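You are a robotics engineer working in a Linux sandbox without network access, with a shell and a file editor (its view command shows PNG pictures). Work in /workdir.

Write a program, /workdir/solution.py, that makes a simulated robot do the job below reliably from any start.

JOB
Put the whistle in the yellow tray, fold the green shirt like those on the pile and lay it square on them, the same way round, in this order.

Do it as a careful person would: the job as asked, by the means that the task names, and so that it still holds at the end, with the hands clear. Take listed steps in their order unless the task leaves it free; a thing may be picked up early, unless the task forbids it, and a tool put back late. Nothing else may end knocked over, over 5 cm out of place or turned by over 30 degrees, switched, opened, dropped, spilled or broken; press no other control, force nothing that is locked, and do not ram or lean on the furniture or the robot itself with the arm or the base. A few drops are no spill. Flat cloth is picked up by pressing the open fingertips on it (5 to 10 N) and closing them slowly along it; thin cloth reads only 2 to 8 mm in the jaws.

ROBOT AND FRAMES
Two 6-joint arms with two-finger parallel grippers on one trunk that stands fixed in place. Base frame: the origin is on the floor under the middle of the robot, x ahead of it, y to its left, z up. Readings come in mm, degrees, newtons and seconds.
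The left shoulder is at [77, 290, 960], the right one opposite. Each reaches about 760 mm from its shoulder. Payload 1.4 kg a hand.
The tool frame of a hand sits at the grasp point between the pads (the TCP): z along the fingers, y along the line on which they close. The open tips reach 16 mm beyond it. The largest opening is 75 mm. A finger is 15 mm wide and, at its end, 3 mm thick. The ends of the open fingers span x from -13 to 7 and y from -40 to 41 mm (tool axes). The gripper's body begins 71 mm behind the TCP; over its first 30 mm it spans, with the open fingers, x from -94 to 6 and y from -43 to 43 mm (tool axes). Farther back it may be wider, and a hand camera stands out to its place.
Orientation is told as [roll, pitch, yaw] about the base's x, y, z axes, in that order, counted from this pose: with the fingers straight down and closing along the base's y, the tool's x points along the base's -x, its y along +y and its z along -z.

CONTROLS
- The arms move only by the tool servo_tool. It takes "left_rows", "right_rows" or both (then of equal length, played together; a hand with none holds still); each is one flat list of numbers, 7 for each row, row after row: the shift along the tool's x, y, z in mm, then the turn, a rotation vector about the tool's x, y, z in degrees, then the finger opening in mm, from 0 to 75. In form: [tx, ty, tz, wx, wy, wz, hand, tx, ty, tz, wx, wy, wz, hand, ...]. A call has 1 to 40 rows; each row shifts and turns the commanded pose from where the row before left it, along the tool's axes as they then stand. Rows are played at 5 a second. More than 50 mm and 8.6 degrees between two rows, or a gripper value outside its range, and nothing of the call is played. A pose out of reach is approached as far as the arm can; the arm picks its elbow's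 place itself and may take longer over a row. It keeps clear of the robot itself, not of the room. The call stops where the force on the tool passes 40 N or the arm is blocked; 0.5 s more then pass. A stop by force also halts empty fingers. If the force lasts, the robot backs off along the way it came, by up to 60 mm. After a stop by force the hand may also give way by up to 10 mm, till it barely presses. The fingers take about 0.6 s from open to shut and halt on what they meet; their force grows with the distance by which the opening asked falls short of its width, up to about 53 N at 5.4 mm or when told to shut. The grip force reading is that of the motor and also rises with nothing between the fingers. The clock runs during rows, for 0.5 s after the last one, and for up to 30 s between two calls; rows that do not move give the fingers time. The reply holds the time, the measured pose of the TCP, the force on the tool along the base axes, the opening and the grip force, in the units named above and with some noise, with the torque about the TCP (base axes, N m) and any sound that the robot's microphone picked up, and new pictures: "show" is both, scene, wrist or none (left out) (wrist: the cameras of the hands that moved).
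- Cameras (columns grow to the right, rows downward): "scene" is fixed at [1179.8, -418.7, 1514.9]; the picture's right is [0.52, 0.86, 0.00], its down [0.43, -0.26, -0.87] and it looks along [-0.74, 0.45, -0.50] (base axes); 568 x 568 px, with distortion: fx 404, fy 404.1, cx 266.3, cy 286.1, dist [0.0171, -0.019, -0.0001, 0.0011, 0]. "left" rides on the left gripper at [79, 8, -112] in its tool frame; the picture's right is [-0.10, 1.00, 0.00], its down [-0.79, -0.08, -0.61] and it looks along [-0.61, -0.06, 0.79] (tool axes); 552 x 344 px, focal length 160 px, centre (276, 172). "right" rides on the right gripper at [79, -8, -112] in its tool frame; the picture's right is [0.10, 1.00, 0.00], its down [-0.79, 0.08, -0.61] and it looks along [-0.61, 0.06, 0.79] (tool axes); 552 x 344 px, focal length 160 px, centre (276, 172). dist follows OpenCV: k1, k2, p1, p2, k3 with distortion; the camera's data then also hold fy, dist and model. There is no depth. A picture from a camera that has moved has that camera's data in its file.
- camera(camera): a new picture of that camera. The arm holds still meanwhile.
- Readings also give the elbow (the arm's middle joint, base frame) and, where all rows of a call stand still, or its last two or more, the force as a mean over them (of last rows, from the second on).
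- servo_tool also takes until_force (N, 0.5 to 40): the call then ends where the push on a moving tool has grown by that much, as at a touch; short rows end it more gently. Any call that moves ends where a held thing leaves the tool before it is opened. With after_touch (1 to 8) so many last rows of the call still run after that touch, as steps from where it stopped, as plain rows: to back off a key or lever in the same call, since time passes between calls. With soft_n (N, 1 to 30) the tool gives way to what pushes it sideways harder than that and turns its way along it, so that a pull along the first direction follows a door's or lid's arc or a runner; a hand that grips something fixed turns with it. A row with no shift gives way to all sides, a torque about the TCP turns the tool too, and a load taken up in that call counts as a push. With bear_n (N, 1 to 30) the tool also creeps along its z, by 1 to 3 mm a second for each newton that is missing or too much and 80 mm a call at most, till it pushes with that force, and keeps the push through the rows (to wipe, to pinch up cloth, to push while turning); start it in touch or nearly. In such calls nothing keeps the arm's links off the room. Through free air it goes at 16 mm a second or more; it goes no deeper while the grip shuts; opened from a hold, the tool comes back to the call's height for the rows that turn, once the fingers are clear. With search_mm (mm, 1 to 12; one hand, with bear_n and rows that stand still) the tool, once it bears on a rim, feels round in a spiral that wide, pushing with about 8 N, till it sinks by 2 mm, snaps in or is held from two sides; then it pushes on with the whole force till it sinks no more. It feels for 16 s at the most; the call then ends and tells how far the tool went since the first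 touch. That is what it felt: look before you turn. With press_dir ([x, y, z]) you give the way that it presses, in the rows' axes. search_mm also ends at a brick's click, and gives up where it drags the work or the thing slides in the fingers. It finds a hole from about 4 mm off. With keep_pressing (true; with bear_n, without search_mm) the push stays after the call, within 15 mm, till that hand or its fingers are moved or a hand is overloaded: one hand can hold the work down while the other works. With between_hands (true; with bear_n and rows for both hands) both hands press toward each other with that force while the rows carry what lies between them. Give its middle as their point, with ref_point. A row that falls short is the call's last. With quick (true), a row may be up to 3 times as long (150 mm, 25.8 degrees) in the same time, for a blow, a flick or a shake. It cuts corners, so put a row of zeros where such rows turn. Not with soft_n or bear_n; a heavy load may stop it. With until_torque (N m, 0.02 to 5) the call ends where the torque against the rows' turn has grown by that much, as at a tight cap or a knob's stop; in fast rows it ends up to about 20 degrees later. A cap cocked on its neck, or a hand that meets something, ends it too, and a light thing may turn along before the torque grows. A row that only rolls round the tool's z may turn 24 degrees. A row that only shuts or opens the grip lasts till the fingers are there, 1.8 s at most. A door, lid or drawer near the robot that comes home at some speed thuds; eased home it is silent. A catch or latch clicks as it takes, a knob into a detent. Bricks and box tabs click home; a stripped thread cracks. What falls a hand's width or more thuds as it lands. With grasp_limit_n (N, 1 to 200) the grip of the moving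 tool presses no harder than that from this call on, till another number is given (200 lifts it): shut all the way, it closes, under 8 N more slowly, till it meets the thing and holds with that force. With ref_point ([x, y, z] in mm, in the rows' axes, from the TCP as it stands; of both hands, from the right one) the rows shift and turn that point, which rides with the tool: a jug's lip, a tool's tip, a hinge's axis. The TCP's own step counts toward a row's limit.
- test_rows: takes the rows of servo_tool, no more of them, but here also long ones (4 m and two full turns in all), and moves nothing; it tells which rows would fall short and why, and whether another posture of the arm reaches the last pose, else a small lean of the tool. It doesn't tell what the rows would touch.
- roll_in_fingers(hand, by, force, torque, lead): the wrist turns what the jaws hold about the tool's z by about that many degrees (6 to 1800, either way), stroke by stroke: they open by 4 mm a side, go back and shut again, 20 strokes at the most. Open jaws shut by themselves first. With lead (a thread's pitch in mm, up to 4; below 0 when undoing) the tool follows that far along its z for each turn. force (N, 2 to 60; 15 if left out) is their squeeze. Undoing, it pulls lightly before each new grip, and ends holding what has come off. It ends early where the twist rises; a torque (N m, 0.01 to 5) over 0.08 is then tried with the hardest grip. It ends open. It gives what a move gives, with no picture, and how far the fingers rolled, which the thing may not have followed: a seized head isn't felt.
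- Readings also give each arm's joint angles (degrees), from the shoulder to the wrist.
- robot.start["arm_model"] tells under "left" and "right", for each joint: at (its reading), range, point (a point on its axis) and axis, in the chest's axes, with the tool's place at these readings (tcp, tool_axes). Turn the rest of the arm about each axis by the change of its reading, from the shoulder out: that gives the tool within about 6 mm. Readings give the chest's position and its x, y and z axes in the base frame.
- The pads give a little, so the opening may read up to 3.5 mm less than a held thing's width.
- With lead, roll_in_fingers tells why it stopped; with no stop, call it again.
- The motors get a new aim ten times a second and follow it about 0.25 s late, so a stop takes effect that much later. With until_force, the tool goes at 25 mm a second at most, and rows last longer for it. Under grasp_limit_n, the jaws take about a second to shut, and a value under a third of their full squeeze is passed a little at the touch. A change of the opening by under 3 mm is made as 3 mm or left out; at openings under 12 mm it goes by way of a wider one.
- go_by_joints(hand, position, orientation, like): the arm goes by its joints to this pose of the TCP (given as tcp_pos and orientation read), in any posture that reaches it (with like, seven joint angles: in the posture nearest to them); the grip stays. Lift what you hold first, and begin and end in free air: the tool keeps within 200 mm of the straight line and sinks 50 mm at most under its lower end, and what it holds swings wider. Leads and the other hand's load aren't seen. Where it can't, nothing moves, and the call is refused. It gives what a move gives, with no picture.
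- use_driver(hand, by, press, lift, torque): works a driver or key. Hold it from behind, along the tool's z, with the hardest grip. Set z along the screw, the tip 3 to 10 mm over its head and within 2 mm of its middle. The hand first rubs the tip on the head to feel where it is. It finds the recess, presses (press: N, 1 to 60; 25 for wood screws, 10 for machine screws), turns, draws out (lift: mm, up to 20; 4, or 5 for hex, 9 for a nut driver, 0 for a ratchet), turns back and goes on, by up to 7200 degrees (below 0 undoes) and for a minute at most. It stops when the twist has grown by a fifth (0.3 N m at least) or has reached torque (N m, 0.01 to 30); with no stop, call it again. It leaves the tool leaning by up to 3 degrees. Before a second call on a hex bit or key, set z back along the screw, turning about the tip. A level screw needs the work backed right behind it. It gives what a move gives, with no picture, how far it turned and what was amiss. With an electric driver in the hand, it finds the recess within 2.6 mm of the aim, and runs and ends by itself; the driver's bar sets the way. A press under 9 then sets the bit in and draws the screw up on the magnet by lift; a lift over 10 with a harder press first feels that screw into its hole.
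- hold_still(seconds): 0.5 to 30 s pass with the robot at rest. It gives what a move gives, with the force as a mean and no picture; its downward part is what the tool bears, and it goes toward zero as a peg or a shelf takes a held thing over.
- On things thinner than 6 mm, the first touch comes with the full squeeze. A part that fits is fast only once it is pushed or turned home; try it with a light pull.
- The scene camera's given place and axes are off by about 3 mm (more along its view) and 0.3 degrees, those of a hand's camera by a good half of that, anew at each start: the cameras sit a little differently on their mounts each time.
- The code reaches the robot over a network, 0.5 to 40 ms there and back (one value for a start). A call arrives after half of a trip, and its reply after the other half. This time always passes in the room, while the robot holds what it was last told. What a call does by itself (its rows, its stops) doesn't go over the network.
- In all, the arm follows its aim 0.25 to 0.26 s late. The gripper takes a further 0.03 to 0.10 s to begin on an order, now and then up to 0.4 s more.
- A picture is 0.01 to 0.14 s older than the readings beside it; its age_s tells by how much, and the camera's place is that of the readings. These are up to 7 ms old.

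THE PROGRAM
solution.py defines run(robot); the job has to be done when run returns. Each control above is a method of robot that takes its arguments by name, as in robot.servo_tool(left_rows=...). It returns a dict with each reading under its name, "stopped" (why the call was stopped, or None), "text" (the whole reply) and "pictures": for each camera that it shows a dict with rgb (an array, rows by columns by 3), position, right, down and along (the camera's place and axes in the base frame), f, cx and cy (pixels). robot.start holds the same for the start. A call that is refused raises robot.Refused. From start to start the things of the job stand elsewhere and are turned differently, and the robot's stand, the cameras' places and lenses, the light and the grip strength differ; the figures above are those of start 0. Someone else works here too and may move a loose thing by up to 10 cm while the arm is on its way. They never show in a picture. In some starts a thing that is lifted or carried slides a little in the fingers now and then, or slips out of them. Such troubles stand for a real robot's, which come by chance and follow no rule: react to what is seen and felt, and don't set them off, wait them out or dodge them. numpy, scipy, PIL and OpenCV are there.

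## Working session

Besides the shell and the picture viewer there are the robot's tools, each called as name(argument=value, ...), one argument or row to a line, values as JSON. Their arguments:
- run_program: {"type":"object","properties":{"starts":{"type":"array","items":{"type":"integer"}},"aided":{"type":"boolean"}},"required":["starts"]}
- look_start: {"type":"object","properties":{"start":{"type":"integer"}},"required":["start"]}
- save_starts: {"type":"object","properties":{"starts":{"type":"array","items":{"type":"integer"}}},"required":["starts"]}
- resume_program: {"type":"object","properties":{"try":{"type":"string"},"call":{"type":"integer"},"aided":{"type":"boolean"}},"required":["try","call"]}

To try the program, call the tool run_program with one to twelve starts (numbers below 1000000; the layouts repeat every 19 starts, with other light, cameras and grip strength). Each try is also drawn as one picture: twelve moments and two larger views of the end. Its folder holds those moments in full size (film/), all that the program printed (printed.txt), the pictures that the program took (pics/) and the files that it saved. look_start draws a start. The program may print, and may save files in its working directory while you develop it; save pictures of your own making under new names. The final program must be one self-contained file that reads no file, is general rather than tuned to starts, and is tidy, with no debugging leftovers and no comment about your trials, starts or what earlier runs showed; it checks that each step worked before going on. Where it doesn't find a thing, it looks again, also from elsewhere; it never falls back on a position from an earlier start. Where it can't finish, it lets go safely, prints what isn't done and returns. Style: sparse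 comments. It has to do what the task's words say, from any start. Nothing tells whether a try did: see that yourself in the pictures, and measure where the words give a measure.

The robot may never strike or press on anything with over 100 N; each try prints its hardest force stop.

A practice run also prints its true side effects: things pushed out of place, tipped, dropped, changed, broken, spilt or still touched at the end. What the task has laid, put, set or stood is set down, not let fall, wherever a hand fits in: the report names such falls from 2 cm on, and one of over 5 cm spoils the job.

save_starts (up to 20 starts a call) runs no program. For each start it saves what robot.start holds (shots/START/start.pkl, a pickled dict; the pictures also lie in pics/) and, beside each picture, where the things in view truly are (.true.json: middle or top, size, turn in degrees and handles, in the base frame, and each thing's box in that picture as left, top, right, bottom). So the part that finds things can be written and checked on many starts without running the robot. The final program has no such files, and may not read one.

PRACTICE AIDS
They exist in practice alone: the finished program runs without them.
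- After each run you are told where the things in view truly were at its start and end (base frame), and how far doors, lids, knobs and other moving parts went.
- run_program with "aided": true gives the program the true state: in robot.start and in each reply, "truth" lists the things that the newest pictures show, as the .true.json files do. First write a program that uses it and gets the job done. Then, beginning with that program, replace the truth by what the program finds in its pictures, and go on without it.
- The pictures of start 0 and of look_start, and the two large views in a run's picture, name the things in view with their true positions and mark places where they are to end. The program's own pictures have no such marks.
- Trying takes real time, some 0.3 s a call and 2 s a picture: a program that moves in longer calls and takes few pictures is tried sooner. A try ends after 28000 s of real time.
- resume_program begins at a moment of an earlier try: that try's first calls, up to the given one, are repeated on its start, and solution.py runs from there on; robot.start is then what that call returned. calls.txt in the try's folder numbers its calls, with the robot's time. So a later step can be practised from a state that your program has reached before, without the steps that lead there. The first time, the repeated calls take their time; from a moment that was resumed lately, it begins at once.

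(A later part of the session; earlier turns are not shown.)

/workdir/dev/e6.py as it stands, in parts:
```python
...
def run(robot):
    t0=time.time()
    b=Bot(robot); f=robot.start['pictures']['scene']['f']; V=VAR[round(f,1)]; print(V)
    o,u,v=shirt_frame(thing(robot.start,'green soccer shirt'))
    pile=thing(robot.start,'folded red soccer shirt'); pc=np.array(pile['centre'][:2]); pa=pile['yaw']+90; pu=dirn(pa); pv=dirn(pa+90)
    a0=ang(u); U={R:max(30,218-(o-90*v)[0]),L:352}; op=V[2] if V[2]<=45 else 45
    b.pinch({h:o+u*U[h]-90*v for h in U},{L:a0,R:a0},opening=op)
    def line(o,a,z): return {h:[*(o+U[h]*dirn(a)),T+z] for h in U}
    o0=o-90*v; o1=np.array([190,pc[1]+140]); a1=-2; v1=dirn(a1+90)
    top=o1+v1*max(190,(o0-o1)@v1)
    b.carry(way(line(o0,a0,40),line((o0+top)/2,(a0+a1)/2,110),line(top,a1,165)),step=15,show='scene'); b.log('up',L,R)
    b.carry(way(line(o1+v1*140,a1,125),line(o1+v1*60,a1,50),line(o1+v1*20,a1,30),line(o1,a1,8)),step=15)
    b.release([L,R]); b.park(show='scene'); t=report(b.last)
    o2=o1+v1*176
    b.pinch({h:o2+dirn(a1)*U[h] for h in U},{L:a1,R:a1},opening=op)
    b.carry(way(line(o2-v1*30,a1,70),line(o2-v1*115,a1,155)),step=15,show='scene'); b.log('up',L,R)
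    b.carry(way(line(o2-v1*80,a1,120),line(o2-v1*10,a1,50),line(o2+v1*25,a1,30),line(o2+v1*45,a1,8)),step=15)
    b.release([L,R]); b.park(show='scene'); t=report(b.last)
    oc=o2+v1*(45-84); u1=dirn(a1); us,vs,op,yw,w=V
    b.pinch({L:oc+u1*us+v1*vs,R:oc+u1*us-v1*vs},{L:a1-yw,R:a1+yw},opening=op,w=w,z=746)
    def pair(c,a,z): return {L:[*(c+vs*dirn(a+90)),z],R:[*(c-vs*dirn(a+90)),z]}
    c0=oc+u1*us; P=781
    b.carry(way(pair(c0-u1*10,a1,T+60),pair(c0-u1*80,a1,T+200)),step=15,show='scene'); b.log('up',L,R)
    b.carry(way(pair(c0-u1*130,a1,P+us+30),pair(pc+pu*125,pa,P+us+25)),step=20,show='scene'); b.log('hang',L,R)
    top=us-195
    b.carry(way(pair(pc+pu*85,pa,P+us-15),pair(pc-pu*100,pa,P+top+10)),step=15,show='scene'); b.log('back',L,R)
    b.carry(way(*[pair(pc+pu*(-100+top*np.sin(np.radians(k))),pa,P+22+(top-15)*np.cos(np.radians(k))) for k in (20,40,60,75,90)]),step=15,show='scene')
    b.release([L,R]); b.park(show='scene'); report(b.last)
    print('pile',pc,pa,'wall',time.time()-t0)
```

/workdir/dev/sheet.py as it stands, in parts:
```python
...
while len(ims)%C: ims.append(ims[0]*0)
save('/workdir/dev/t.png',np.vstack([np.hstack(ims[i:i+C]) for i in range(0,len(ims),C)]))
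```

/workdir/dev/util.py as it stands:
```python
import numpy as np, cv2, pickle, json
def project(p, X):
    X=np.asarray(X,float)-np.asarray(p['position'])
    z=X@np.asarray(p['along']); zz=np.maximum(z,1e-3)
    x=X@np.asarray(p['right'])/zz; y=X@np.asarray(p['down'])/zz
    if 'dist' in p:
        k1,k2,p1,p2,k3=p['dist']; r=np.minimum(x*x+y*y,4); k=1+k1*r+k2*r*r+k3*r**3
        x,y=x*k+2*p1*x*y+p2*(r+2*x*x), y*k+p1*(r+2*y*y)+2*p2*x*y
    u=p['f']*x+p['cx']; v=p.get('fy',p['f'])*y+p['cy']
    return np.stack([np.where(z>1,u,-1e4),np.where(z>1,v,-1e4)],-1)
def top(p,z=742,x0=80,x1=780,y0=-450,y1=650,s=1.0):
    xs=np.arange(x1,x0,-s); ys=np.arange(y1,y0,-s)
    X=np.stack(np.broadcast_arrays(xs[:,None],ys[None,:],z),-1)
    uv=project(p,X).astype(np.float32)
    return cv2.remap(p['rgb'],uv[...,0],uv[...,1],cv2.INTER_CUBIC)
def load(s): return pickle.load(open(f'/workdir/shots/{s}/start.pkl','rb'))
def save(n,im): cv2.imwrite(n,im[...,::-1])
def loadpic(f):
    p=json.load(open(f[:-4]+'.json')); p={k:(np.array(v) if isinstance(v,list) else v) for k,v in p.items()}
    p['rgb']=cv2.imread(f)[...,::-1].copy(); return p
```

```bash
cd /workdir; for d in runs/008_*; do echo == $d; grep -vE "^bear|^closing|pinch ori" $d/log.txt | cut -c1-170; done
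```

```text
== runs/008_start0
(350, 65, 30, 0, 0.1)
  plan gap 11 {'left': 0, 'right': 0} {'right': array([233.5, 160. , 782. ]), 'left': array([554.6, 135.4, 782. ])}
pinched  t=16 r tip [232. 166. 748.] ori [  1.  14. -20.] F [ 1. -1.  9.] w 4.0
pinched  t=27 l tip [555. 137. 743.] ori [  0. -16.  -4.] F [ 2. -1. 11.] w 4.3
up       t=30 l tip [547. 170. 899.] ori [ -5. -23.  -4.] F [-8.  1. -2.] w 4.0
up       t=30 r tip [225. 181. 896.] ori [ 15.  -1. -20.] F [4. 8. 1.] w 4.0
  plan gap 24 {'left': 0, 'right': 6} {'right': array([220.,  -8., 750.]), 'left': array([541.8, -19.3, 750. ])}
release  t=34 l tip [543. -18. 751.] ori [-12. -21.  -2.] F [ 9. -6. -1.] w 4.0
release  t=34 r tip [221.  -6. 751.] ori [ -3.   0. -20.] F [-3. -3.  1.] w 4.0
TRUTH {'own_corners': [[193.0, 223.0, 742.0], [215.0, -46.0, 742.0], [481.0, 102.0, 741.0], [502.0, 294.0, 742.0]], 'neck': [572.0, 63.0, 742.0], 'top_z': 762.0, 'lies_op
  plan gap 12 {'left': 0, 'right': 0} {'right': array([226.1, 167.8, 782. ]), 'left': array([547.9, 156.6, 782. ])}
pinched  t=56 r tip [223. 172. 748.] ori [  0.  14. -10.] F [-1. -4.  9.] w 4.3
pinched  t=62 l tip [549. 155. 743.] ori [ -0. -16.  -2.] F [-0.  0. 10.] w 2.9
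up       t=65 l tip [542.  45. 887.] ori [-10. -20.   0.] F [11. -6.  1.] w 2.9
up       t=65 r tip [223.  52. 887.] ori [ -0.  -2. -10.] F [-3. -6. -1.] w 4.0
  plan gap 23 {'left': 0, 'right': 9} {'right': array([227.7, 212.8, 750. ]), 'left': array([549.5, 201.6, 750. ])}
release  t=69 l tip [551. 198. 751.] ori [ -4. -20.  -1.] F [-6.  1.  2.] w 2.9
release  t=69 r tip [227. 211. 753.] ori [  8.  -1. -10.] F [ -4. -11.   5.] w 4.0
TRUTH {'own_corners': [[191.0, 170.0, 742.0], [213.0, -25.0, 744.0], [479.0, 114.0, 741.0], [501.0, 88.0, 743.0]], 'neck': [573.0, 121.0, 742.0], 'top_z': 763.0, 'lies_op
pinched  t=86 l tip [544. 183. 742.] ori [ 0. -4. 30.] F [ 5.  1. 10.] w 1.8
pinched  t=92 r tip [553.  57. 748.] ori [  0. -31.  22.] F [-3. -2. 10.] w 1.4
up       t=96 l tip [468. 184. 932.] ori [-3. -3. 30.] F [-1. -0. -2.] w 1.8
up       t=96 r tip [461.  54. 933.] ori [ 10. -23.  20.] F [8. 6. 3.] w 1.4
hang     t=102 l tip [ 418.  -70. 1156.] ori [-47. -11.  34.] F [ 7. -6.  5.] w 1.8
hang     t=102 r tip [ 429. -199. 1155.] ori [ -5. -40.  24.] F [4. 1. 4.] w 1.4
back     t=107 l tip [199. -96. 948.] ori [-9.  2. 30.] F [1. 0. 0.] w 1.8
back     t=107 r tip [ 210. -223.  945.] ori [-0. -0. 22.] F [-1. -1. -2.] w 1.4
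release  t=112 l tip [348. -77. 803.] ori [-4. -0. 30.] F [ 3. -4. -0.] w 1.8
release  t=112 r tip [ 362. -207.  804.] ori [ 0. -0. 22.] F [3. 2. 1.] w 1.4
TRUTH {'own_corners': [[327.0, -54.0, 767.0], [364.0, -240.0, 748.0], [275.0, -268.0, 760.0], [224.0, -80.0, 793.0]], 'neck': [360.0, -126.0, 802.0], 'top_z': 831.0, 'lie
pile [ 301. -147.] 5.0 wall 1022.9697434902191
== runs/008_start1
(355, 68, 20, 45, 0.5)
pinched  t=14 r tip [215. 117. 745.] ori [ -0.  14. -34.] F [ 1. -1.  9.] w 2.2
pinched  t=19 l tip [530. 106. 742.] ori [ 0. -8. -2.] F [-5.  2. 10.] w 0.0
pinched  t=25 l tip [531. 107. 742.] ori [ 0. -8. -2.] F [-4.  1. 10.] w 0.0
pinched  t=31 l tip [532. 107. 742.] ori [-0. -8. -1.] F [ 4. -1. 10.] w 0.0
up       t=36 l tip [548. 102. 903.] ori [ -7. -19.  -0.] F [-8.  2. -2.] w 20.0
up       t=36 r tip [234. 113. 897.] ori [  8.   0. -34.] F [3. 7. 0.] w 2.2
TEXT left hand out of reach, approached as far as the arm can: row 1 (row 1: the arm would meet the other arm; short by 9.0 mm and 1.0 degrees)
release  t=36 l tip [548.  98. 902.] ori [ -7. -18.  -0.] F [-7.  3. -2.] w 20.0
release  t=36 r tip [233. 102. 891.] ori [  8.   0. -34.] F [3. 7. 1.] w 2.2
TEXT left hand out of reach, approached as far as the arm can: row 3 (row 3: the arm would meet the other arm; short by 13.0 mm and 0.0 degrees) | right hand out of reach
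TRUTH {'own_corners': [[173.0, 257.0, 744.0], [188.0, 79.0, 752.0], [418.0, -42.0, 741.0], [456.0, 396.0, 746.0]], 'neck': [533.0, 167.0, 742.0], 'top_z': 787.0, 'lies_op
pinched  t=57 r tip [230.  90. 748.] ori [ -1.  14. -10.] F [ 2.  0. 10.] w 0.8
pinched  t=68 r tip [233.  91. 747.] ori [ -0.  12. -10.] F [ 2.  0. 10.] w 0.3
pinched  t=78 r tip [233.  94. 747.] ori [  1.  13. -10.] F [ 3.  1. 10.] w 0.3
pinched  t=84 l tip [547.  83. 741.] ori [  0. -16.  -2.] F [-0.  0. 11.] w 0.0
pinched  t=90 l tip [547.  81. 741.] ori [  0. -16.  -2.] F [-5.  3. 11.] w 0.0
pinched  t=96 l tip [547.  82. 741.] ori [  0. -16.  -2.] F [-5.  2. 10.] w 0.0
up       t=100 l tip [545. -32. 894.] ori [-18. -26.   2.] F [ 5. -4.  0.] w 20.0
up       t=100 r tip [231. -22. 890.] ori [ -0.  -1. -10.] F [ 3.  4. -0.] w 20.5
  plan gap 26 {'left': 0, 'right': 5} {'right': array([236.1, 136.5, 750. ]), 'left': array([549.5, 125.6, 750. ])}
release  t=104 l tip [549. 123. 751.] ori [ -7. -19.  -0.] F [10. -3. -2.] w 20.0
release  t=104 r tip [235. 133. 751.] ori [ -4.   1. -10.] F [ -6. -10.   2.] w 20.5
TRUTH {'own_corners': [[173.0, 257.0, 744.0], [186.0, 88.0, 753.0], [418.0, -42.0, 741.0], [456.0, 396.0, 746.0]], 'neck': [533.0, 167.0, 742.0], 'top_z': 778.0, 'lies_op
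TEXT stopped in row 3 (left hand): the force on the tool passed its limit at 40 N (the readings are from after the stop); the commanded pose is now the measured one
pinched  t=119 l tip [553. 109. 742.] ori [  0. -12. -31.] F [ 2. -1.  1.] w 0.0
pinched  t=125 l tip [552. 111. 740.] ori [  0. -12. -31.] F [-5.  2.  9.] w 0.0
pinched  t=131 l tip [552. 111. 740.] ori [  0. -12. -31.] F [-3.  1. 10.] w 0.0
pinched  t=137 r tip [543. -24. 740.] ori [  1. -20.  43.] F [-6. -3. 10.] w 0.0
pinched  t=143 r tip [544. -24. 740.] ori [  1. -20.  43.] F [-6. -1. 10.] w 0.0
pinched  t=148 r tip [546. -26. 741.] ori [  0. -20.  43.] F [-0.  3.  9.] w 0.0
up       t=153 l tip [472. 113. 941.] ori [  1. -12. -31.] F [-8.  4. -2.] w 20.0
up       t=153 r tip [466. -23. 940.] ori [ -4. -24.  44.] F [3. 2. 1.] w 20.0
hang     t=159 l tip [ 398. -141. 1159.] ori [-31. -54. -15.] F [ 6. -6.  6.] w 20.0
hang     t=159 r tip [ 415. -276. 1162.] ori [-25. -28.  49.] F [-3. -1. -5.] w 20.0
back     t=165 l tip [ 175. -170.  954.] ori [-15. -14. -29.] F [ 2. -7.  2.] w 20.0
back     t=165 r tip [ 193. -304.  951.] ori [ 8.  9. 44.] F [-1. -0.  1.] w 20.0
release  t=169 l tip [ 333. -148.  803.] ori [-10. -17. -30.] F [-4.  6.  1.] w 20.0
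release  t=169 r tip [ 351. -282.  802.] ori [ 8.  9. 44.] F [-5.  0.  2.] w 20.0
TRUTH {'own_corners': [[173.0, 257.0, 744.0], [186.0, 88.0, 753.0], [419.0, -42.0, 741.0], [456.0, 396.0, 746.0]], 'neck': [533.0, 168.0, 742.0], 'top_z': 778.0, 'lies_op
pile [ 284. -223.] 7.0 wall 877.2995495796204
== runs/008_start12
(350, 65, 40, 45, 0.5)
pinched  t=16 r tip [275. 137. 747.] ori [  1.  10. -13.] F [-2. -5. 10.] w 4.0
pinched  t=27 l tip [600. 148. 744.] ori [ -1. -20.   4.] F [-7.  1.  9.] w 3.0
up       t=30 l tip [548. 141. 897.] ori [ -8. -21.   5.] F [-6.  2. -1.] w 3.0
up       t=30 r tip [227. 149. 891.] ori [ 12.  -3. -13.] F [4. 7. 1.] w 4.0
  plan gap 23 {'left': 0, 'right': 4} {'right': array([220., -37., 750.]), 'left': array([541.8, -48.3, 750. ])}
release  t=34 l tip [542. -46. 753.] ori [-16. -19.   6.] F [ 3. -1.  3.] w 3.0
release  t=34 r tip [220. -35. 751.] ori [-11.   4. -13.] F [-2. -3.  3.] w 4.0
TRUTH {'own_corners': [[196.0, 192.0, 746.0], [209.0, -54.0, 742.0], [481.0, 69.0, 741.0], [506.0, 257.0, 742.0]], 'neck': [571.0, 27.0, 742.0], 'top_z': 767.0, 'lies_ope
  plan gap 15 {'left': 0, 'right': 0} {'right': array([226.1, 138.8, 782. ]), 'left': array([547.9, 127.6, 782. ])}
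pinched  t=57 r tip [223. 143. 747.] ori [  1.  14. -10.] F [ 5.  4. 10.] w 4.0
pinched  t=68 l tip [547. 124. 743.] ori [ -1. -16.  -2.] F [ 1. -1. 10.] w 4.3
TEXT left hand out of reach, approached as far as the arm can: row 9 (row 9: the arm would meet the other arm; short by 13.0 mm and 1.0 degrees)
up       t=71 l tip [544.  72. 832.] ori [ -4. -17.  -1.] F [ 6. -3. -0.] w 4.0
up       t=71 r tip [225.  70. 841.] ori [ -1.   3. -10.] F [-1. -1. -2.] w 4.0
  plan gap 23 {'left': 0, 'right': 6} {'right': array([227.7, 183.8, 750. ]), 'left': array([549.5, 172.6, 750. ])}
release  t=75 l tip [552. 171. 749.] ori [ -6. -24.  -0.] F [-2.  0.  1.] w 4.3
release  t=75 r tip [229. 181. 753.] ori [  0.  -0. -10.] F [ -4. -11.   2.] w 4.0
TRUTH {'own_corners': [[197.0, 154.0, 742.0], [204.0, -41.0, 750.0], [477.0, 81.0, 741.0], [497.0, 96.0, 741.0]], 'neck': [573.0, 89.0, 742.0], 'top_z': 765.0, 'lies_open
pinched  t=98 l tip [545. 153. 743.] ori [ -0.  -7. -39.] F [-2.  1. 10.] w 4.6
pinched  t=109 r tip [544.  28. 747.] ori [  1. -25.  43.] F [ 0.  1. 10.] w 3.6
up       t=113 l tip [468. 156. 931.] ori [  2.  -9. -39.] F [-0.  1. -3.] w 4.6
up       t=113 r tip [462.  29. 932.] ori [ -3. -26.  44.] F [6. 6. 2.] w 3.3
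hang     t=119 l tip [ 446. -120. 1153.] ori [-12. -59. -33.] F [-6.  6. -8.] w 4.6
hang     t=119 r tip [ 437. -246. 1160.] ori [-23. -29.  49.] F [-5. -0. -7.] w 3.3
back     t=124 l tip [ 220. -109.  950.] ori [-15. -25. -35.] F [ 3. -6.  1.] w 4.6
back     t=124 r tip [ 216. -235.  944.] ori [-0. -0. 43.] F [3. 3. 2.] w 3.3
release  t=128 l tip [ 378. -117.  802.] ori [ -8. -28. -37.] F [-3.  4.  2.] w 4.6
release  t=128 r tip [ 372. -244.  805.] ori [-0. -0. 43.] F [-0.  1.  1.] w 3.3
TRUTH {'own_corners': [[413.0, -97.0, 751.0], [341.0, -219.0, 782.0], [308.0, -297.0, 741.0], [347.0, -145.0, 790.0]], 'neck': [414.0, -172.0, 788.0], 'top_z': 825.0, 'li
pile [ 319. -176.] -3.0 wall 1112.5009710788727
== runs/008_start15
(368, 62, 45, 90, 1)
pinched  t=18 r tip [225.   9. 745.] ori [ 0. 13.  0.] F [ 3.  1. 10.] w 4.2
pinched  t=28 l tip [554.  16. 747.] ori [  1. -24.   0.] F [ 2. -2. 11.] w 4.2
up       t=32 l tip [546.  53. 895.] ori [-12. -21.   4.] F [-4.  2. -2.] w 3.9
up       t=32 r tip [227.  64. 898.] ori [ 3. -3.  1.] F [3. 5. 1.] w 2.6
TEXT left hand out of reach, approached as far as the arm can: row 1 (row 1: the arm would meet the other arm; short by 9.0 mm and 1.0 degrees)
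release  t=33 l tip [545.  49. 893.] ori [-12. -20.   3.] F [-11.   6.  -2.] w 3.9
release  t=33 r tip [225.  52. 891.] ori [ 3. -3.  1.] F [ 2.  5. -0.] w 2.6
TEXT left hand out of reach, approached as far as the arm can: row 1 (row 1: the arm would meet the other arm; short by 12.0 mm and 1.0 degrees) | right hand out of reach
TRUTH {'own_corners': [[218.0, 152.0, 742.0], [263.0, 24.0, 742.0], [550.0, 34.0, 744.0], [520.0, 256.0, 741.0]], 'neck': [593.0, 62.0, 744.0], 'top_z': 793.0, 'lies_open
pinched  t=49 r tip [225.  45. 744.] ori [-0. 13. -2.] F [ 2.  0. 10.] w 1.8
pinched  t=60 l tip [551.  37. 748.] ori [  0. -20.  -2.] F [ 0. -1. 10.] w 7.5
up       t=63 l tip [542. -74. 887.] ori [-22. -27.   4.] F [-11.   6.  -1.] w 7.3
up       t=63 r tip [223. -64. 889.] ori [ 0. -1. -2.] F [ 5.  4. -0.] w 1.8
release  t=67 l tip [552.  74. 753.] ori [-11. -23.   0.] F [ 8. -5. -0.] w 7.3
release  t=67 r tip [224.  93. 751.] ori [-11.   4.  -2.] F [-3. -8.  1.] w 1.8
TRUTH {'own_corners': [[237.0, -37.0, 742.0], [259.0, 67.0, 756.0], [550.0, 74.0, 759.0], [550.0, 48.0, 741.0]], 'neck': [594.0, 67.0, 751.0], 'top_z': 774.0, 'lies_open'
pinched  t=93 l tip [568.  56. 750.] ori [  0. -25. -76.] F [ 4. -0. 10.] w 6.8
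pinched  t=99 r tip [563. -63. 741.] ori [  0. -24.  80.] F [-2. -1. 10.] w 0.0
pinched  t=106 r tip [559. -65. 741.] ori [  0. -24.  80.] F [ 3.  0. 10.] w 0.0
pinched  t=113 r tip [560. -63. 741.] ori [  0. -24.  80.] F [-5. -2.  9.] w 0.0
up       t=118 l tip [482.  61. 934.] ori [  8.  -6. -77.] F [-7.  5. -2.] w 6.5
up       t=118 r tip [482. -62. 942.] ori [-45. -30.  93.] F [ 2. -0. -2.] w 44.7
hang     t=124 l tip [ 404. -212. 1170.] ori [  46.  -62. -105.] F [-2.  4. -3.] w 6.2
hang     t=124 r tip [ 389. -340. 1174.] ori [-36.  -2.  80.] F [-4. -1. -5.] w 44.7
back     t=129 l tip [ 182. -200.  966.] ori [  0. -40. -76.] F [ 1. -5.  2.] w 6.2
back     t=129 r tip [ 166. -319.  964.] ori [-12.   0.  80.] F [ 2. -2.  2.] w 44.7
release  t=134 l tip [ 357. -216.  807.] ori [ 11. -36. -78.] F [ 6. -1.  4.] w 6.0
release  t=134 r tip [ 335. -341.  802.] ori [13.  3. 82.] F [-8. -3. -2.] w 44.7
TRUTH {'own_corners': [[403.0, -198.0, 751.0], [303.0, -201.0, 785.0], [350.0, -191.0, 790.0], [267.0, -195.0, 785.0]], 'neck': [366.0, -223.0, 785.0], 'top_z': 838.0, 'l
pile [ 273. -266.] -6.0 wall 1242.2584540843964
== runs/008_start18
(340, 55, 55, 0, 1)
pinched  t=16 r tip [258.  47. 742.] ori [ 0.  5. 16.] F [ 2.  1. 11.] w 3.8
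pinched  t=23 l tip [572. 139. 742.] ori [  0. -17.  16.] F [-2.  0. 10.] w 2.8
TEXT left hand out of reach, approached as far as the arm can: row 9 (row 9: the arm would meet the other arm; short by 3.0 mm and 0.0 degrees)
up       t=26 l tip [561. 122. 841.] ori [ -7. -15.  17.] F [-12.   5.  -2.] w 2.8
up       t=26 r tip [244.  82. 844.] ori [ 0.  1. 16.] F [ 1.  1. -1.] w 3.8
release  t=30 l tip [543. -88. 751.] ori [-23. -16.  19.] F [-7.  4.  2.] w 2.7
release  t=30 r tip [224. -74. 746.] ori [-3.  5. 16.] F [-2. -3.  2.] w 3.7
TRUTH {'own_corners': [[202.0, 153.0, 752.0], [195.0, -65.0, 742.0], [497.0, 14.0, 741.0], [513.0, 216.0, 742.0]], 'neck': [572.0, -14.0, 742.0], 'top_z': 760.0, 'lies_op
pinched  t=52 r tip [220.  96. 742.] ori [ -0.  14. -10.] F [-0. -3. 10.] w 4.8
pinched  t=63 l tip [550.  83. 742.] ori [ -0. -16.  -2.] F [ 1. -0. 10.] w 5.0
up       t=66 l tip [543. -28. 885.] ori [-17. -26.   2.] F [10. -5.  2.] w 3.2
up       t=66 r tip [222. -18. 888.] ori [  0.  -2. -10.] F [-1. -2. -2.] w 2.8
  plan gap 23 {'left': 0, 'right': 5} {'right': array([227.7, 140.8, 750. ]), 'left': array([549.5, 129.6, 750. ])}
release  t=70 l tip [550. 125. 751.] ori [ -8. -23.   0.] F [ 8. -4. -3.] w 3.2
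release  t=70 r tip [228. 140. 752.] ori [ -8.   2. -10.] F [ -4. -10.   2.] w 2.8
TRUTH {'own_corners': [[199.0, 106.0, 742.0], [193.0, -38.0, 742.0], [494.0, 31.0, 741.0], [503.0, 13.0, 746.0]], 'neck': [572.0, 45.0, 742.0], 'top_z': 763.0, 'lies_open
pinched  t=93 l tip [537. 100. 744.] ori [ -0. -12.  -2.] F [-0. -0. 10.] w 7.6
pinched  t=100 r tip [548.   2. 750.] ori [  2. -40.  13.] F [-4. -1. 11.] w 3.6
up       t=103 l tip [456.  98. 935.] ori [ -6. -10.  -1.] F [ 9. -6.  1.] w 7.1
up       t=103 r tip [454.  -3. 933.] ori [  6. -12.  13.] F [-6. -3. -3.] w 3.5
hang     t=109 l tip [ 434. -164. 1143.] ori [-52. -36.  15.] F [ 2. -4.  4.] w 6.8
hang     t=109 r tip [ 437. -270. 1151.] ori [ -7. -34.  16.] F [-4.  1. -6.] w 3.5
back     t=114 l tip [ 216. -171.  938.] ori [-20.  -7.  -0.] F [ 4. -8.  1.] w 6.9
back     t=114 r tip [ 216. -278.  936.] ori [ 0. -1. 13.] F [2. 2. 1.] w 3.5
release  t=118 l tip [ 356. -165.  805.] ori [-15.  -9.  -1.] F [-1. -1.  0.] w 6.9
release  t=118 r tip [ 356. -274.  802.] ori [-1. -8. 14.] F [3. 3. 0.] w 3.5
TRUTH {'own_corners': [[328.0, -141.0, 790.0], [301.0, -331.0, 742.0], [329.0, -264.0, 782.0], [322.0, -199.0, 785.0]], 'neck': [382.0, -195.0, 782.0], 'top_z': 837.0, 'l
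pile [ 313. -219.] 0.0 wall 988.1137716770172
== runs/008_start3
(365, 78, 45, 45, 0.5)
TEXT right hand out of reach, approached as far as the arm can: row 15 (row 15: the arm would meet the other arm; short by 10.0 mm and 0.0 degrees)
pinched  t=17 r tip [271. 121. 744.] ori [ 1.  1. 14.] F [2. 4. 9.] w 3.7
pinched  t=27 l tip [590. 200. 739.] ori [  0. -17.  14.] F [-5.  1. 10.] w 4.0
TEXT right hand out of reach, approached as far as the arm can: row 8 (row 8: the arm would meet the other arm; short by 8.0 mm and 0.0 degrees)
up       t=29 l tip [573. 185. 832.] ori [ -5. -17.  16.] F [12. -2.  1.] w 3.7
up       t=29 r tip [260. 138. 824.] ori [ 5. -5. 14.] F [ 1.  2. -3.] w 3.7
release  t=34 l tip [541. -26. 752.] ori [-15. -13.  16.] F [-12.   7.   2.] w 3.7
release  t=34 r tip [218. -13. 750.] ori [-5.  5. 14.] F [-3. -4.  2.] w 3.7
TRUTH {'own_corners': [[205.0, 218.0, 743.0], [194.0, -38.0, 742.0], [488.0, 73.0, 741.0], [518.0, 274.0, 742.0]], 'neck': [573.0, 39.0, 742.0], 'top_z': 765.0, 'lies_ope
  plan gap 13 {'left': 0, 'right': 0} {'right': array([226.1, 160.8, 782. ]), 'left': array([547.9, 149.6, 782. ])}
pinched  t=56 r tip [221. 163. 745.] ori [  0.  15. -10.] F [ 4.  4. 10.] w 3.7
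pinched  t=62 l tip [552. 148. 739.] ori [ -0. -17.  -2.] F [-2.  1. 10.] w 4.3
TEXT right hand out of reach, approached as far as the arm can: row 11 (row 11: the arm would meet the other arm; short by 8.0 mm and 2.0 degrees)
up       t=65 l tip [544.  73. 850.] ori [ -6. -18.  -1.] F [-9.  5. -2.] w 4.3
up       t=65 r tip [224.  88. 843.] ori [  2.   2. -10.] F [-2. -2. -1.] w 3.7
  plan gap 22 {'left': 0, 'right': 7} {'right': array([227.7, 205.8, 750. ]), 'left': array([549.5, 194.6, 750. ])}
release  t=68 l tip [550. 193. 750.] ori [ -5. -24.  -1.] F [-5.  1.  1.] w 4.3
release  t=68 r tip [228. 202. 752.] ori [  4.  -0. -10.] F [-3. -8.  2.] w 3.7
TRUTH {'own_corners': [[208.0, 135.0, 742.0], [195.0, -19.0, 748.0], [483.0, 87.0, 741.0], [514.0, 94.0, 741.0]], 'neck': [574.0, 105.0, 742.0], 'top_z': 764.0, 'lies_ope
pinched  t=95 l tip [556. 189. 741.] ori [ -2.  -8. -62.] F [-3. -0. 10.] w 3.7
pinched  t=106 r tip [557.  40. 751.] ori [  2. -30.  42.] F [-7. -3. 11.] w 3.1
up       t=110 l tip [486. 190. 931.] ori [  4.  -4. -63.] F [-3.  1. -2.] w 3.4
up       t=110 r tip [475.  36. 930.] ori [ -3. -26.  44.] F [10.  8.  2.] w 1.9
hang     t=116 l tip [ 416.  -78. 1171.] ori [ 23. -52. -75.] F [ 6. -6.  6.] w 3.4
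hang     t=116 r tip [ 414. -233. 1170.] ori [-24. -33.  50.] F [-4. -2. -6.] w 1.9
back     t=121 l tip [195. -75. 960.] ori [ -3. -24. -63.] F [ 2. -4.  1.] w 3.4
back     t=121 r tip [ 193. -232.  964.] ori [-1. -0. 43.] F [ 2. -1. -0.] w 1.9
release  t=125 l tip [361. -78. 805.] ori [  4. -20. -64.] F [-1.  3.  1.] w 3.4
release  t=125 r tip [ 358. -234.  802.] ori [-4. -7. 43.] F [3. 1. 0.] w 1.9
TRUTH {'own_corners': [[323.0, -71.0, 742.0], [358.0, -246.0, 771.0], [238.0, -256.0, 805.0], [313.0, -40.0, 767.0]], 'neck': [383.0, -163.0, 787.0], 'top_z': 820.0, 'lie
pile [ 292. -154.] -1.0 wall 962.3000612258911
== runs/008_start5
(345, 62, 55, 45, 0.5)
TEXT left hand out of reach, approached as far as the arm can: row 15 (row 15: the arm would meet the other arm; short by 3.0 mm and 0.0 degrees) | the right forearm lean
TEXT the right forearm leant on something, up to 7 N
pinched  t=18 r tip [220. 111. 744.] ori [  0.  14. -17.] F [ 1. -2. 10.] w 3.4
pinched  t=29 l tip [546.  97. 744.] ori [ -1. -12.  -1.] F [-3.  1. 10.] w 3.5
TEXT left hand out of reach, approached as far as the arm can: row 7 (row 7: the arm would meet the other arm; short by 7.0 mm and 1.0 degrees) | the right forearm leant 
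up       t=31 l tip [546. 114. 828.] ori [ -2. -13.  -1.] F [-15.   6.   1.] w 3.4
up       t=31 r tip [218. 102. 822.] ori [  3.   4. -16.] F [ 6.  5. -7.] w 3.2
  plan gap 24 {'left': 0, 'right': 4} {'right': array([220., -48., 750.]), 'left': array([541.8, -59.3, 750. ])}
TEXT the left forearm leant on something, up to 15 N
release  t=35 l tip [544. -58. 754.] ori [-17. -23.   3.] F [ 6. -2. 11.] w 3.4
release  t=35 r tip [232. -21. 748.] ori [ -2.   2. -17.] F [-2. -2.  2.] w 3.1
TRUTH {'own_corners': [[221.0, 204.0, 753.0], [217.0, 8.0, 742.0], [500.0, 34.0, 741.0], [533.0, 254.0, 743.0]], 'neck': [582.0, 22.0, 742.0], 'top_z': 760.0, 'lies_open'
pinched  t=57 r tip [222. 126. 746.] ori [ -1.  14. -11.] F [ 3.  2. 10.] w 4.1
pinched  t=65 l tip [548. 115. 746.] ori [ -1. -16.  -2.] F [ 4. -3. 11.] w 3.4
TEXT the left forearm leant on something, up to 5 N
up       t=68 l tip [544.   6. 886.] ori [-13. -23.   1.] F [10. -6.  1.] w 3.4
up       t=68 r tip [225.  15. 888.] ori [  0.  -2. -10.] F [ 2.  2. -0.] w 4.1
  plan gap 23 {'left': 0, 'right': 6} {'right': array([227.7, 172.8, 750. ]), 'left': array([549.5, 161.6, 750. ])}
TEXT the right forearm leant on something, up to 29 N | stopped in row 8 (right hand): the arm was blocked (forearm on the other arm); the commanded pose is now the measu
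release  t=70 l tip [546.  66. 831.] ori [ -8. -16.  -0.] F [10. -4. -0.] w 3.4
release  t=70 r tip [226.  73. 842.] ori [  2.  -2. -10.] F [ 4.  4. -2.] w 4.1
TEXT right hand out of reach, approached as far as the arm can: row 2 (row 2: the arm would meet the other arm; short by 3.0 mm and 1.0 degrees) | the left forearm leant 
TEXT the left forearm leant on something, up to 6 N
TRUTH {'own_corners': [[218.0, 88.0, 742.0], [214.0, 11.0, 743.0], [498.0, 39.0, 741.0], [516.0, 53.0, 744.0]], 'neck': [578.0, 50.0, 742.0], 'top_z': 779.0, 'lies_open':
pinched  t=86 l tip [541. 141. 739.] ori [ -0.  -7. -39.] F [-6.  2. 10.] w 0.0
pinched  t=93 l tip [541. 141. 739.] ori [  0.  -8. -39.] F [ 5. -2. 11.] w 0.0
pinched  t=100 l tip [542. 140. 739.] ori [  0.  -8. -39.] F [ 5. -2. 11.] w 0.0
pinched  t=114 r tip [548.  26. 739.] ori [  0. -27.  51.] F [ 0. -0. 10.] w 2.9
up       t=119 l tip [463. 142. 944.] ori [  4. -11. -39.] F [ 8. -3.  1.] w 55.3
up       t=119 r tip [455.  16. 930.] ori [ -6. -24.  52.] F [-7. -6. -2.] w 2.7
hang     t=125 l tip [ 430. -139. 1151.] ori [-18. -59. -29.] F [-6.  7. -8.] w 55.3
hang     t=125 r tip [ 416. -260. 1151.] ori [-27. -25.  57.] F [3. 1. 3.] w 2.7
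back     t=130 l tip [ 204. -111.  940.] ori [-18. -27. -35.] F [ 3. -5.  2.] w 55.3
back     t=130 r tip [ 197. -241.  941.] ori [-1.  0. 51.] F [-2. -1. -3.] w 2.7
release  t=134 l tip [ 355. -130.  804.] ori [-10. -30. -36.] F [-3.  8.  2.] w 55.2
release  t=134 r tip [ 337. -255.  804.] ori [ 0.  1. 51.] F [-3. -1.  3.] w 2.7
TRUTH {'own_corners': [[408.0, -216.0, 774.0], [308.0, -248.0, 782.0], [224.0, -286.0, 749.0], [299.0, -232.0, 811.0]], 'neck': [329.0, -226.0, 805.0], 'top_z': 846.0, 'l
pile [ 299. -187.] -6.0 wall 1032.682677745819
== runs/008_start7
(345, 78, 45, 0, 1)
pinched  t=16 r tip [260.  36. 742.] ori [1. 5. 3.] F [ 2.  1. 11.] w 4.2
pinched  t=27 l tip [585.  51. 750.] ori [  0. -24. -13.] F [ 1. -0. 10.] w 4.0
TEXT stopped in row 10 (left hand): the arm was blocked (arm near the other arm); the commanded pose is now the measured one
up       t=30 l tip [566.  59. 832.] ori [ -3. -23. -12.] F [ 6. -2.  0.] w 4.0
up       t=30 r tip [250.  51. 836.] ori [-0.  1.  3.] F [0. 0. 1.] w 4.0
release  t=34 l tip [ 547. -127.  760.] ori [-20. -33.  -7.] F [-8.  7.  7.] w 4.0
release  t=34 r tip [ 223. -111.  750.] ori [-5.  5.  3.] F [-1. -2.  2.] w 4.2
TRUTH {'own_corners': [[215.0, 116.0, 742.0], [206.0, -120.0, 742.0], [493.0, -29.0, 744.0], [527.0, 176.0, 742.0]], 'neck': [587.0, -58.0, 742.0], 'top_z': 763.0, 'lies_
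pinched  t=57 r tip [222.  67. 743.] ori [  1.  14. -10.] F [ 0. -2. 10.] w 3.5
pinched  t=67 l tip [551.  51. 747.] ori [ -0. -16. -10.] F [ 4. -2. 10.] w 4.0
up       t=71 l tip [542. -60. 886.] ori [-17. -31.  -5.] F [ 9. -6.  2.] w 4.0
up       t=71 r tip [223. -53. 889.] ori [ -1.  -2. -10.] F [ 3.  5. -0.] w 3.5
  plan gap 28 {'left': 0, 'right': 5} {'right': array([227.7, 107.8, 750. ]), 'left': array([549.5,  96.6, 750. ])}
release  t=75 l tip [556.  90. 753.] ori [ -7. -25.  -8.] F [ 7. -4.  2.] w 4.0
release  t=75 r tip [228. 107. 752.] ori [ -8.   2. -10.] F [-4. -9.  3.] w 3.5
TRUTH {'own_corners': [[225.0, 61.0, 742.0], [208.0, -105.0, 742.0], [495.0, -10.0, 741.0], [518.0, 15.0, 741.0]], 'neck': [592.0, 1.0, 742.0], 'top_z': 763.0, 'lies_open
pinched  t=96 l tip [542.  83. 746.] ori [ -2. -12.  -2.] F [-2.  0.  9.] w 4.8
pinched  t=102 r tip [539. -60. 748.] ori [  1. -16.  -2.] F [ 3.  3. 10.] w 3.5
up       t=106 l tip [464.  88. 934.] ori [-3. -7. -2.] F [-4.  1. -2.] w 4.5
up       t=106 r tip [457. -58. 934.] ori [ 6. -9. -3.] F [8. 6. 2.] w 3.5
hang     t=112 l tip [ 429. -165. 1148.] ori [-52. -35.  15.] F [-6.  6. -6.] w 4.5
hang     t=112 r tip [ 441. -318. 1156.] ori [ -0. -36.  -1.] F [-4.  2. -6.] w 3.5
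back     t=117 l tip [ 206. -187.  941.] ori [-13.  -4.  -1.] F [-4.  9. -4.] w 4.5
back     t=117 r tip [ 217. -339.  941.] ori [ 0. -0. -3.] F [ 2.  2. -0.] w 3.5
release  t=121 l tip [ 354. -173.  808.] ori [-15.  -9.  -0.] F [-7.  6.  1.] w 4.5
release  t=121 r tip [ 364. -327.  805.] ori [ 0.  0. -2.] F [-0.  3.  1.] w 3.5
TRUTH {'own_corners': [[351.0, -159.0, 761.0], [299.0, -353.0, 741.0], [333.0, -302.0, 785.0], [335.0, -197.0, 793.0]], 'neck': [414.0, -245.0, 782.0], 'top_z': 830.0, 'l
pile [ 311. -252.] 4.0 wall 1022.3178126811981
```

```bash
cd /workdir/dev; cat > grid.py <<'E'
import sys,glob,cv2,numpy as np
from util import *
# usage: grid.py run starts(comma) spec...   spec = <mode><k>: k-th picture of that camera (negative from the end); modes s scene, h scene (hang), p pile crop, t top, q pile top, l, r
W,H=400,300
rows=[]
for s in sys.argv[2].split(','):
    run=(glob.glob(f'/workdir/runs/{int(sys.argv[1]):03d}_start{s}')+glob.glob(f'/workdir/runs/{int(sys.argv[1]):03d}_*{s}*'))[0]; ims=[]
    T=json.load(open(f'/workdir/shots/{int(s)%19}/pics/000_scene.true.json'))['things']; pc=[t for t in T if 'red soccer' in t['name']][0]['centre']
    for sp in sys.argv[3:]:
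        m,k=sp[0],int(sp[1:]); cam={'l':'left','r':'right'}.get(m,'scene'); fs=sorted(glob.glob(run+f'/pics/*_{cam}.png'))
        o=np.zeros((H,W,3),np.uint8)
        if -len(fs)<=k<len(fs):
            p=loadpic(fs[k])
            if m=='t': im=top(p,742,130,670,pc[1]-130,pc[1]+590,720/W)
            elif m=='q': im=top(p,795,pc[0]-150,pc[0]+150,pc[1]-200,pc[1]+200,400/W)
            elif m in 'shp':
                box={'s':[(170,620),(pc[1]+60,pc[1]+520),(740,860)],'h':[(pc[0]-50,pc[0]+150),(pc[1]-130,pc[1]+130),(760,1150)],'p':[(pc[0]-120,pc[0]+120),(pc[1]-120,pc[1]+120),(750,830)]}[m]
                uv=project(p,[[x,y,z] for x in box[0] for y in box[1] for z in box[2]]); a=uv.min(0);b=uv.max(0);c=(a+b)/2;q=min(W/(b-a)[0],H/(b-a)[1])
                im=cv2.warpAffine(p['rgb'],np.array([[q,0,W/2-q*c[0]],[0,q,H/2-q*c[1]]]),(W,H),flags=cv2.INTER_CUBIC)
            else: im=cv2.resize(p['rgb'][:,46:505],(W,H),interpolation=cv2.INTER_AREA)
            o[:min(H,im.shape[0]),:min(W,im.shape[1])]=im[:H,:W]
            cv2.putText(o,f"{s}:{fs[k].split('/')[-1][:3]}{m}",(4,16),0,.5,(255,0,255),2)
        ims.append(o)
    C=4 if len(ims)>5 else len(ims)
    while len(ims)%C: ims.append(ims[0]*0)
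    rows+=[np.hstack(ims[i:i+C]) for i in range(0,len(ims),C)]
save('/workdir/dev/t.png',np.vstack(rows))
E
python3 grid.py 8 0,7,12,18,3 s4 h6 h7 p9
```

```text
(no output)
```

View /workdir/dev/t.png

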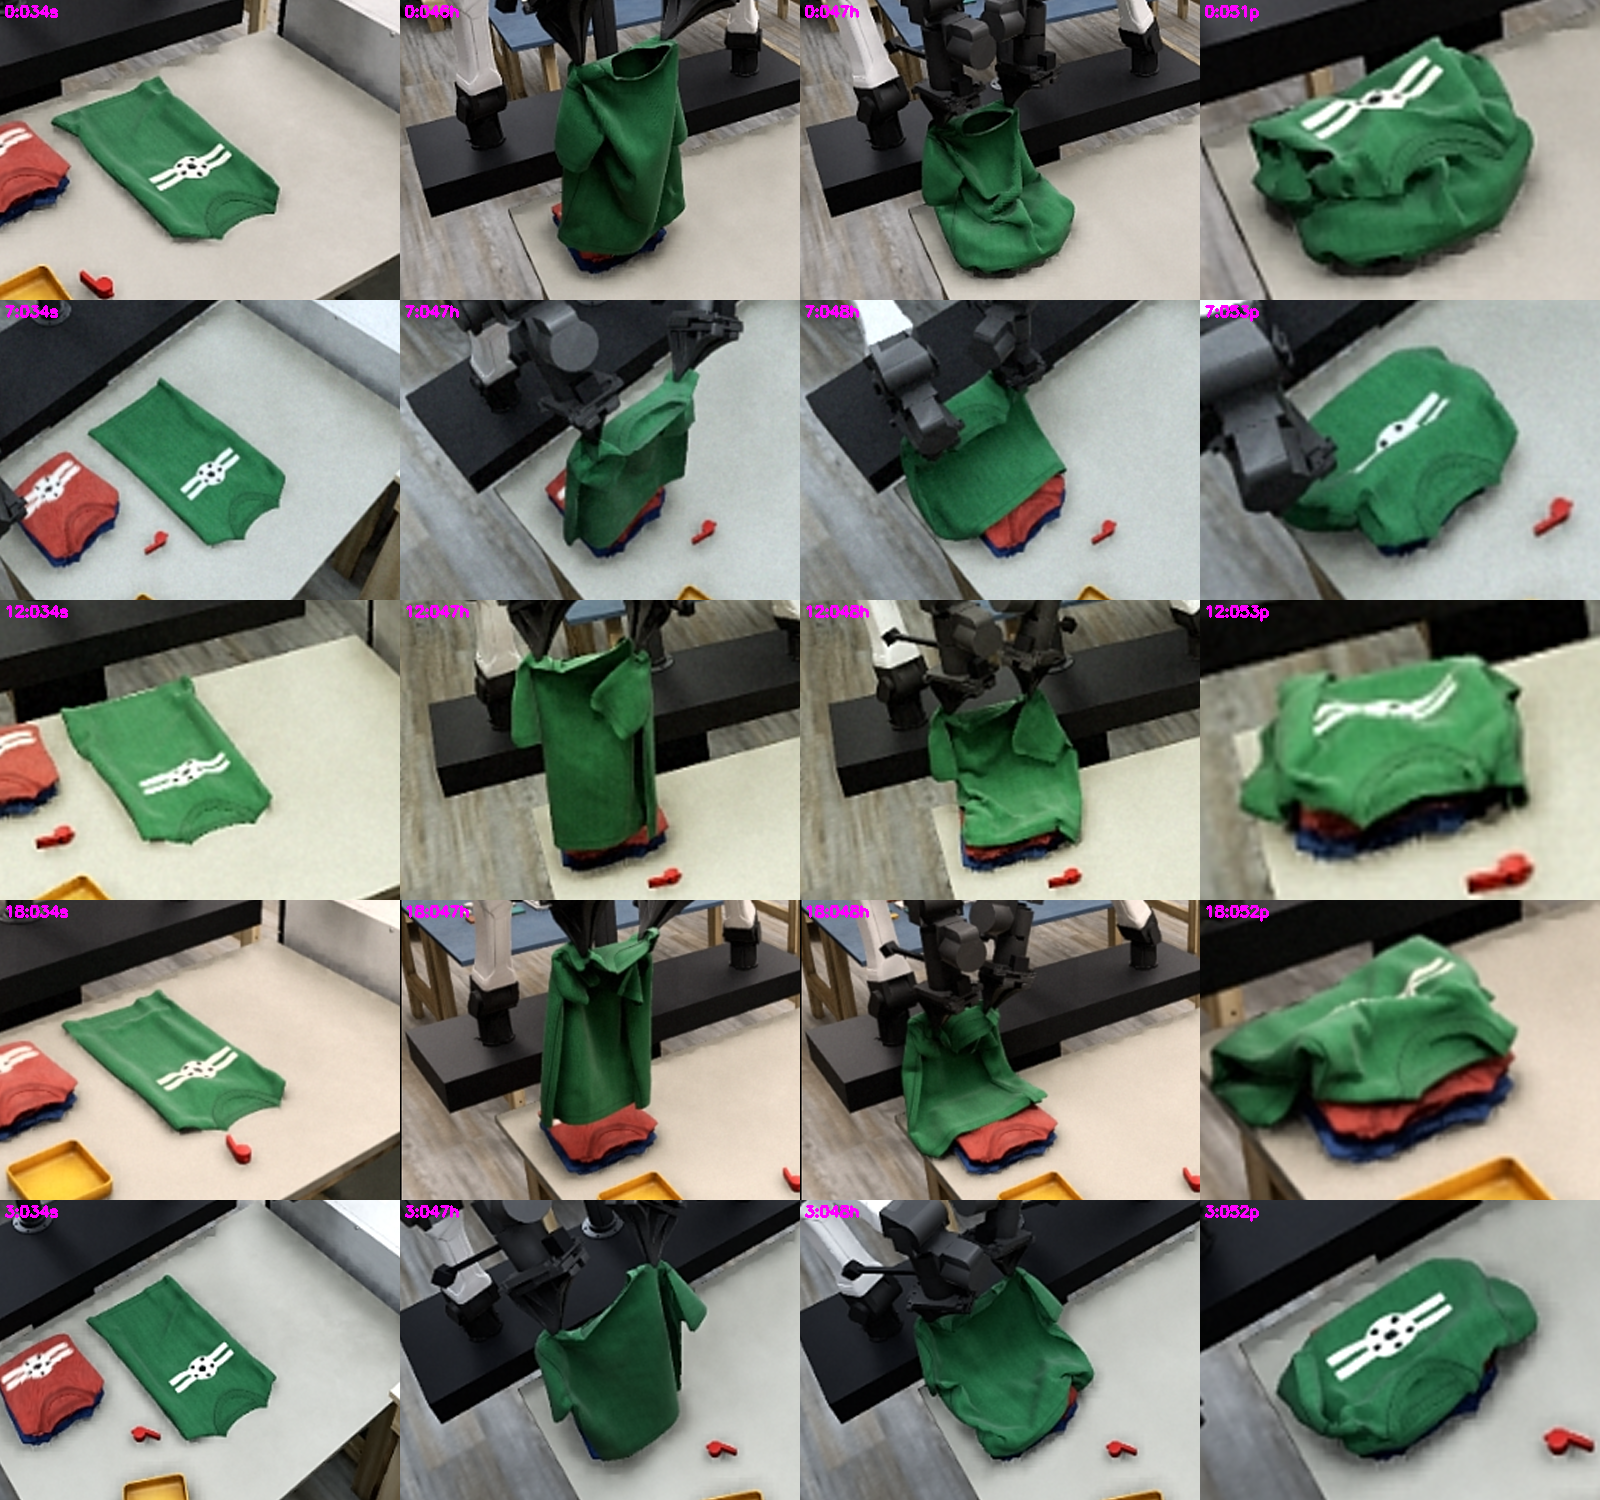

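```bash
cd /workdir/dev
python3 - <<'E'
from util import *
import glob
ims=[]
for s,k in ((5,1),(12,3),(3,1),(15,1)):
    p=loadpic(sorted(glob.glob(f'/workdir/runs/008_start{s}/pics/*_scene.png'))[k])
    uv=project(p,[[x,y,z] for x in(100,600) for y in(-300,400) for z in (760,1200)]); a=uv.min(0);b=uv.max(0);c=(a+b)/2;q=min(700/(b-a)[0],500/(b-a)[1])*1.2
    im=cv2.warpAffine(p['rgb'],np.array([[q,0,350-q*c[0]],[0,q,250-q*c[1]]]),(700,500),flags=cv2.INTER_CUBIC)
    ims.append((255*(im/255.)**.6).astype(np.uint8))
save('t.png',np.vstack([np.hstack(ims[:2]),np.hstack(ims[2:])]))
E
cat fitcol.py | head -60; ls; grep -h "meet\|leant" ../runs/008_start5/log.txt | cut -c1-400 | head -3
```

```text
import json,glob,numpy as np,collections,re
from scipy.spatial.transform import Rotation as Rot
from scipy.optimize import minimize
Z=np.array([0,0,1.]); BASE={'left':np.array([60,300.,960]),'right':np.array([60,-300.,960])}
D=sum([json.load(open(f)) for f in glob.glob('../runs/006*/probe.json')],[])
print(collections.Counter(tuple(sorted(set(re.findall(r'row \d: ([^;]*);',t)))) for _,t in D))
def frames(h,p,M):
    z=M[...,2]; W=p-166.3*z-44*M[...,0]; d=W-BASE[h]; e=d*[1,1,0]; e/=np.linalg.norm(e,axis=-1,keepdims=True); n=np.cross(Z,e)
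    l=z-(z*n).sum(-1,keepdims=True)*n; l/=np.linalg.norm(l,axis=-1,keepdims=True); k=np.cross(l,n)
    P=W-74*l; S=BASE[h]+20*e; v=P-S; Dd=np.linalg.norm(v,axis=-1,keepdims=True); v/=Dd
    a=(264**2+Dd**2-252.3**2)/(2*Dd); E=S+a*v+np.sqrt(np.maximum(264**2-a*a,0))*np.cross(v,n)
    up=np.cross((P-E)/252.3,n)
    return dict(S=S,E=E,P=P,W=W,k=k,up=up,p=p,x=M[...,0],y=M[...,1],z=z)
def balls(F,q):
    E2=F['E']+q[0]*F['up']; B=F['p']-q[1]*F['z']-44*F['x']
    C=[(F['S']+(F['E']-F['S'])*t,q[2]) for t in (.5,.75,1)]+[(E2+(F['P']-E2)*t,q[3]) for t in (.1,.3,.5,.7)]
    C+=[(F['P'],q[4]),(F['W'],q[5]),(F['W']+q[6]*F['k'],q[7]),(F['W']+45*F['z'],q[8])]
    C+=[(B+s*q[9]*F['y']+t*q[10]*F['x'],q[11]) for s in (-1,1) for t in (-1,1)]+[(F['p']-50*F['z']-10*F['x'],q[12]),(F['p'],10),(F['p']+79*F['x']-112*F['z'],q[16]),(F['p']+25*F['x']-112*F['z'],q[17])]
    return np.stack([c for c,_ in C],-2),np.array([r for _,r in C])
def path(w):
    P=[];M=[]
    for (p0,M0),(p1,M1) in zip(w,w[1:]):
        p0,M0,p1,M1=map(np.array,(p0,M0,p1,M1)); r=Rot.from_matrix(M1@M0.T).as_rotvec()
        for t in (.5,.75,.9,1): P.append(p0+(p1-p0)*t); M.append(Rot.from_rotvec(r*t).as_matrix()@M0)
    return P,M
keep=[(g,t) for g,t in D if not set(re.findall(r'row \d: ([^;]*);',t))-{'the arm would meet the other arm',"the arm would meet the robot's body"} and not t.startswith('REF')]
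F={h:frames(h,*map(np.array,zip(*[path(g[h]) for g,_ in keep]))) for h in BASE}
ya=np.array(['other arm' in t for _,t in keep]); yb=np.array(["robot's body" in t for _,t in keep])
def gaps(q):
    (A,r),(B,_)=balls(F['left'],q),balls(F['right'],q)
    ga=(np.linalg.norm(A[:,:,:,None]-B[:,:,None],axis=-1)-r[:,None]-r).min((1,2,3))
    C=np.concatenate([A[:,:,7:],B[:,:,7:]],2); dx=C[...,0]-q[13]; dz=np.maximum(C[...,2]-q[14],q[15]-C[...,2])
    gb=(np.hypot(np.maximum(dx,0),np.maximum(dz,0))+np.minimum(np.maximum(dx,dz),0)-np.r_[r[7:],r[7:]]).min((1,2))
    return ga,gb
q0=np.array([43,87,47,37,50,42,65,33,33,23,31,16,22,160,850,790.,15,18])
def loss(q):
    ga,gb=gaps(q); return np.logaddexp(0,np.clip(np.where(ya,ga,-ga)/4,-50,3))[~yb].sum()+np.logaddexp(0,np.clip(np.where(yb,gb,-gb)/4,-50,3))[~ya].sum()+(((q-q0)/4)**2).sum()
q=minimize(loss,q0,method='L-BFGS-B',options=dict(eps=.3,maxiter=10)).x; print(q.round())
ga,gb=gaps(q); print(len(keep),ya.sum(),yb.sum())
print('arm hit gaps',np.sort(ga[ya])[-12:].round(),'free',np.sort(ga[~ya&~yb])[:12].round())
print('body hit gaps',np.sort(gb[yb])[-12:].round(),'free',np.sort(gb[~ya&~yb])[:12].round())

R0=np.diag([-1.,1,-1])
def show(i):
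    g,t=keep[i]; print(round(ga[i]),round(gb[i]),[(h[0],np.round(g[h][2][0]).astype(int).tolist(),Rot.from_matrix(np.array(g[h][2][1])@R0).as_euler('xyz',degrees=True).round().astype(int).tolist()) for h in g],t[:110])
for i in np.where(yb)[0][np.argsort(-gb[yb])[:7]]: show(i)
for i in np.where(ya)[0][np.argsort(-ga[ya])[:3]]: show(i)
f=np.where(~ya&~yb)[0]
for i in f[np.argsort(ga[f])[:3]]: show(i)
base.py
e1.py
e2.py
e3.py
e4.py
e5.py
e6.py
fake.py
fitcol.py
grid.py
kin.py
lay.py
m0.png
m1.png
m2.png
m3.png
sheet.py
t.png
t1.png
t2.png
t3.png
util.py
TEXT left hand out of reach, approached as far as the arm can: row 15 (row 15: the arm would meet the other arm; short by 3.0 mm and 0.0 degrees) | the right forearm leant on something, up to 11 N
TEXT the right forearm leant on something, up to 7 N
TEXT left hand out of reach, approached as far as the arm can: row 7 (row 7: the arm would meet the other arm; short by 7.0 mm and 1.0 degrees) | the right forearm leant on something, up to 18 N
```

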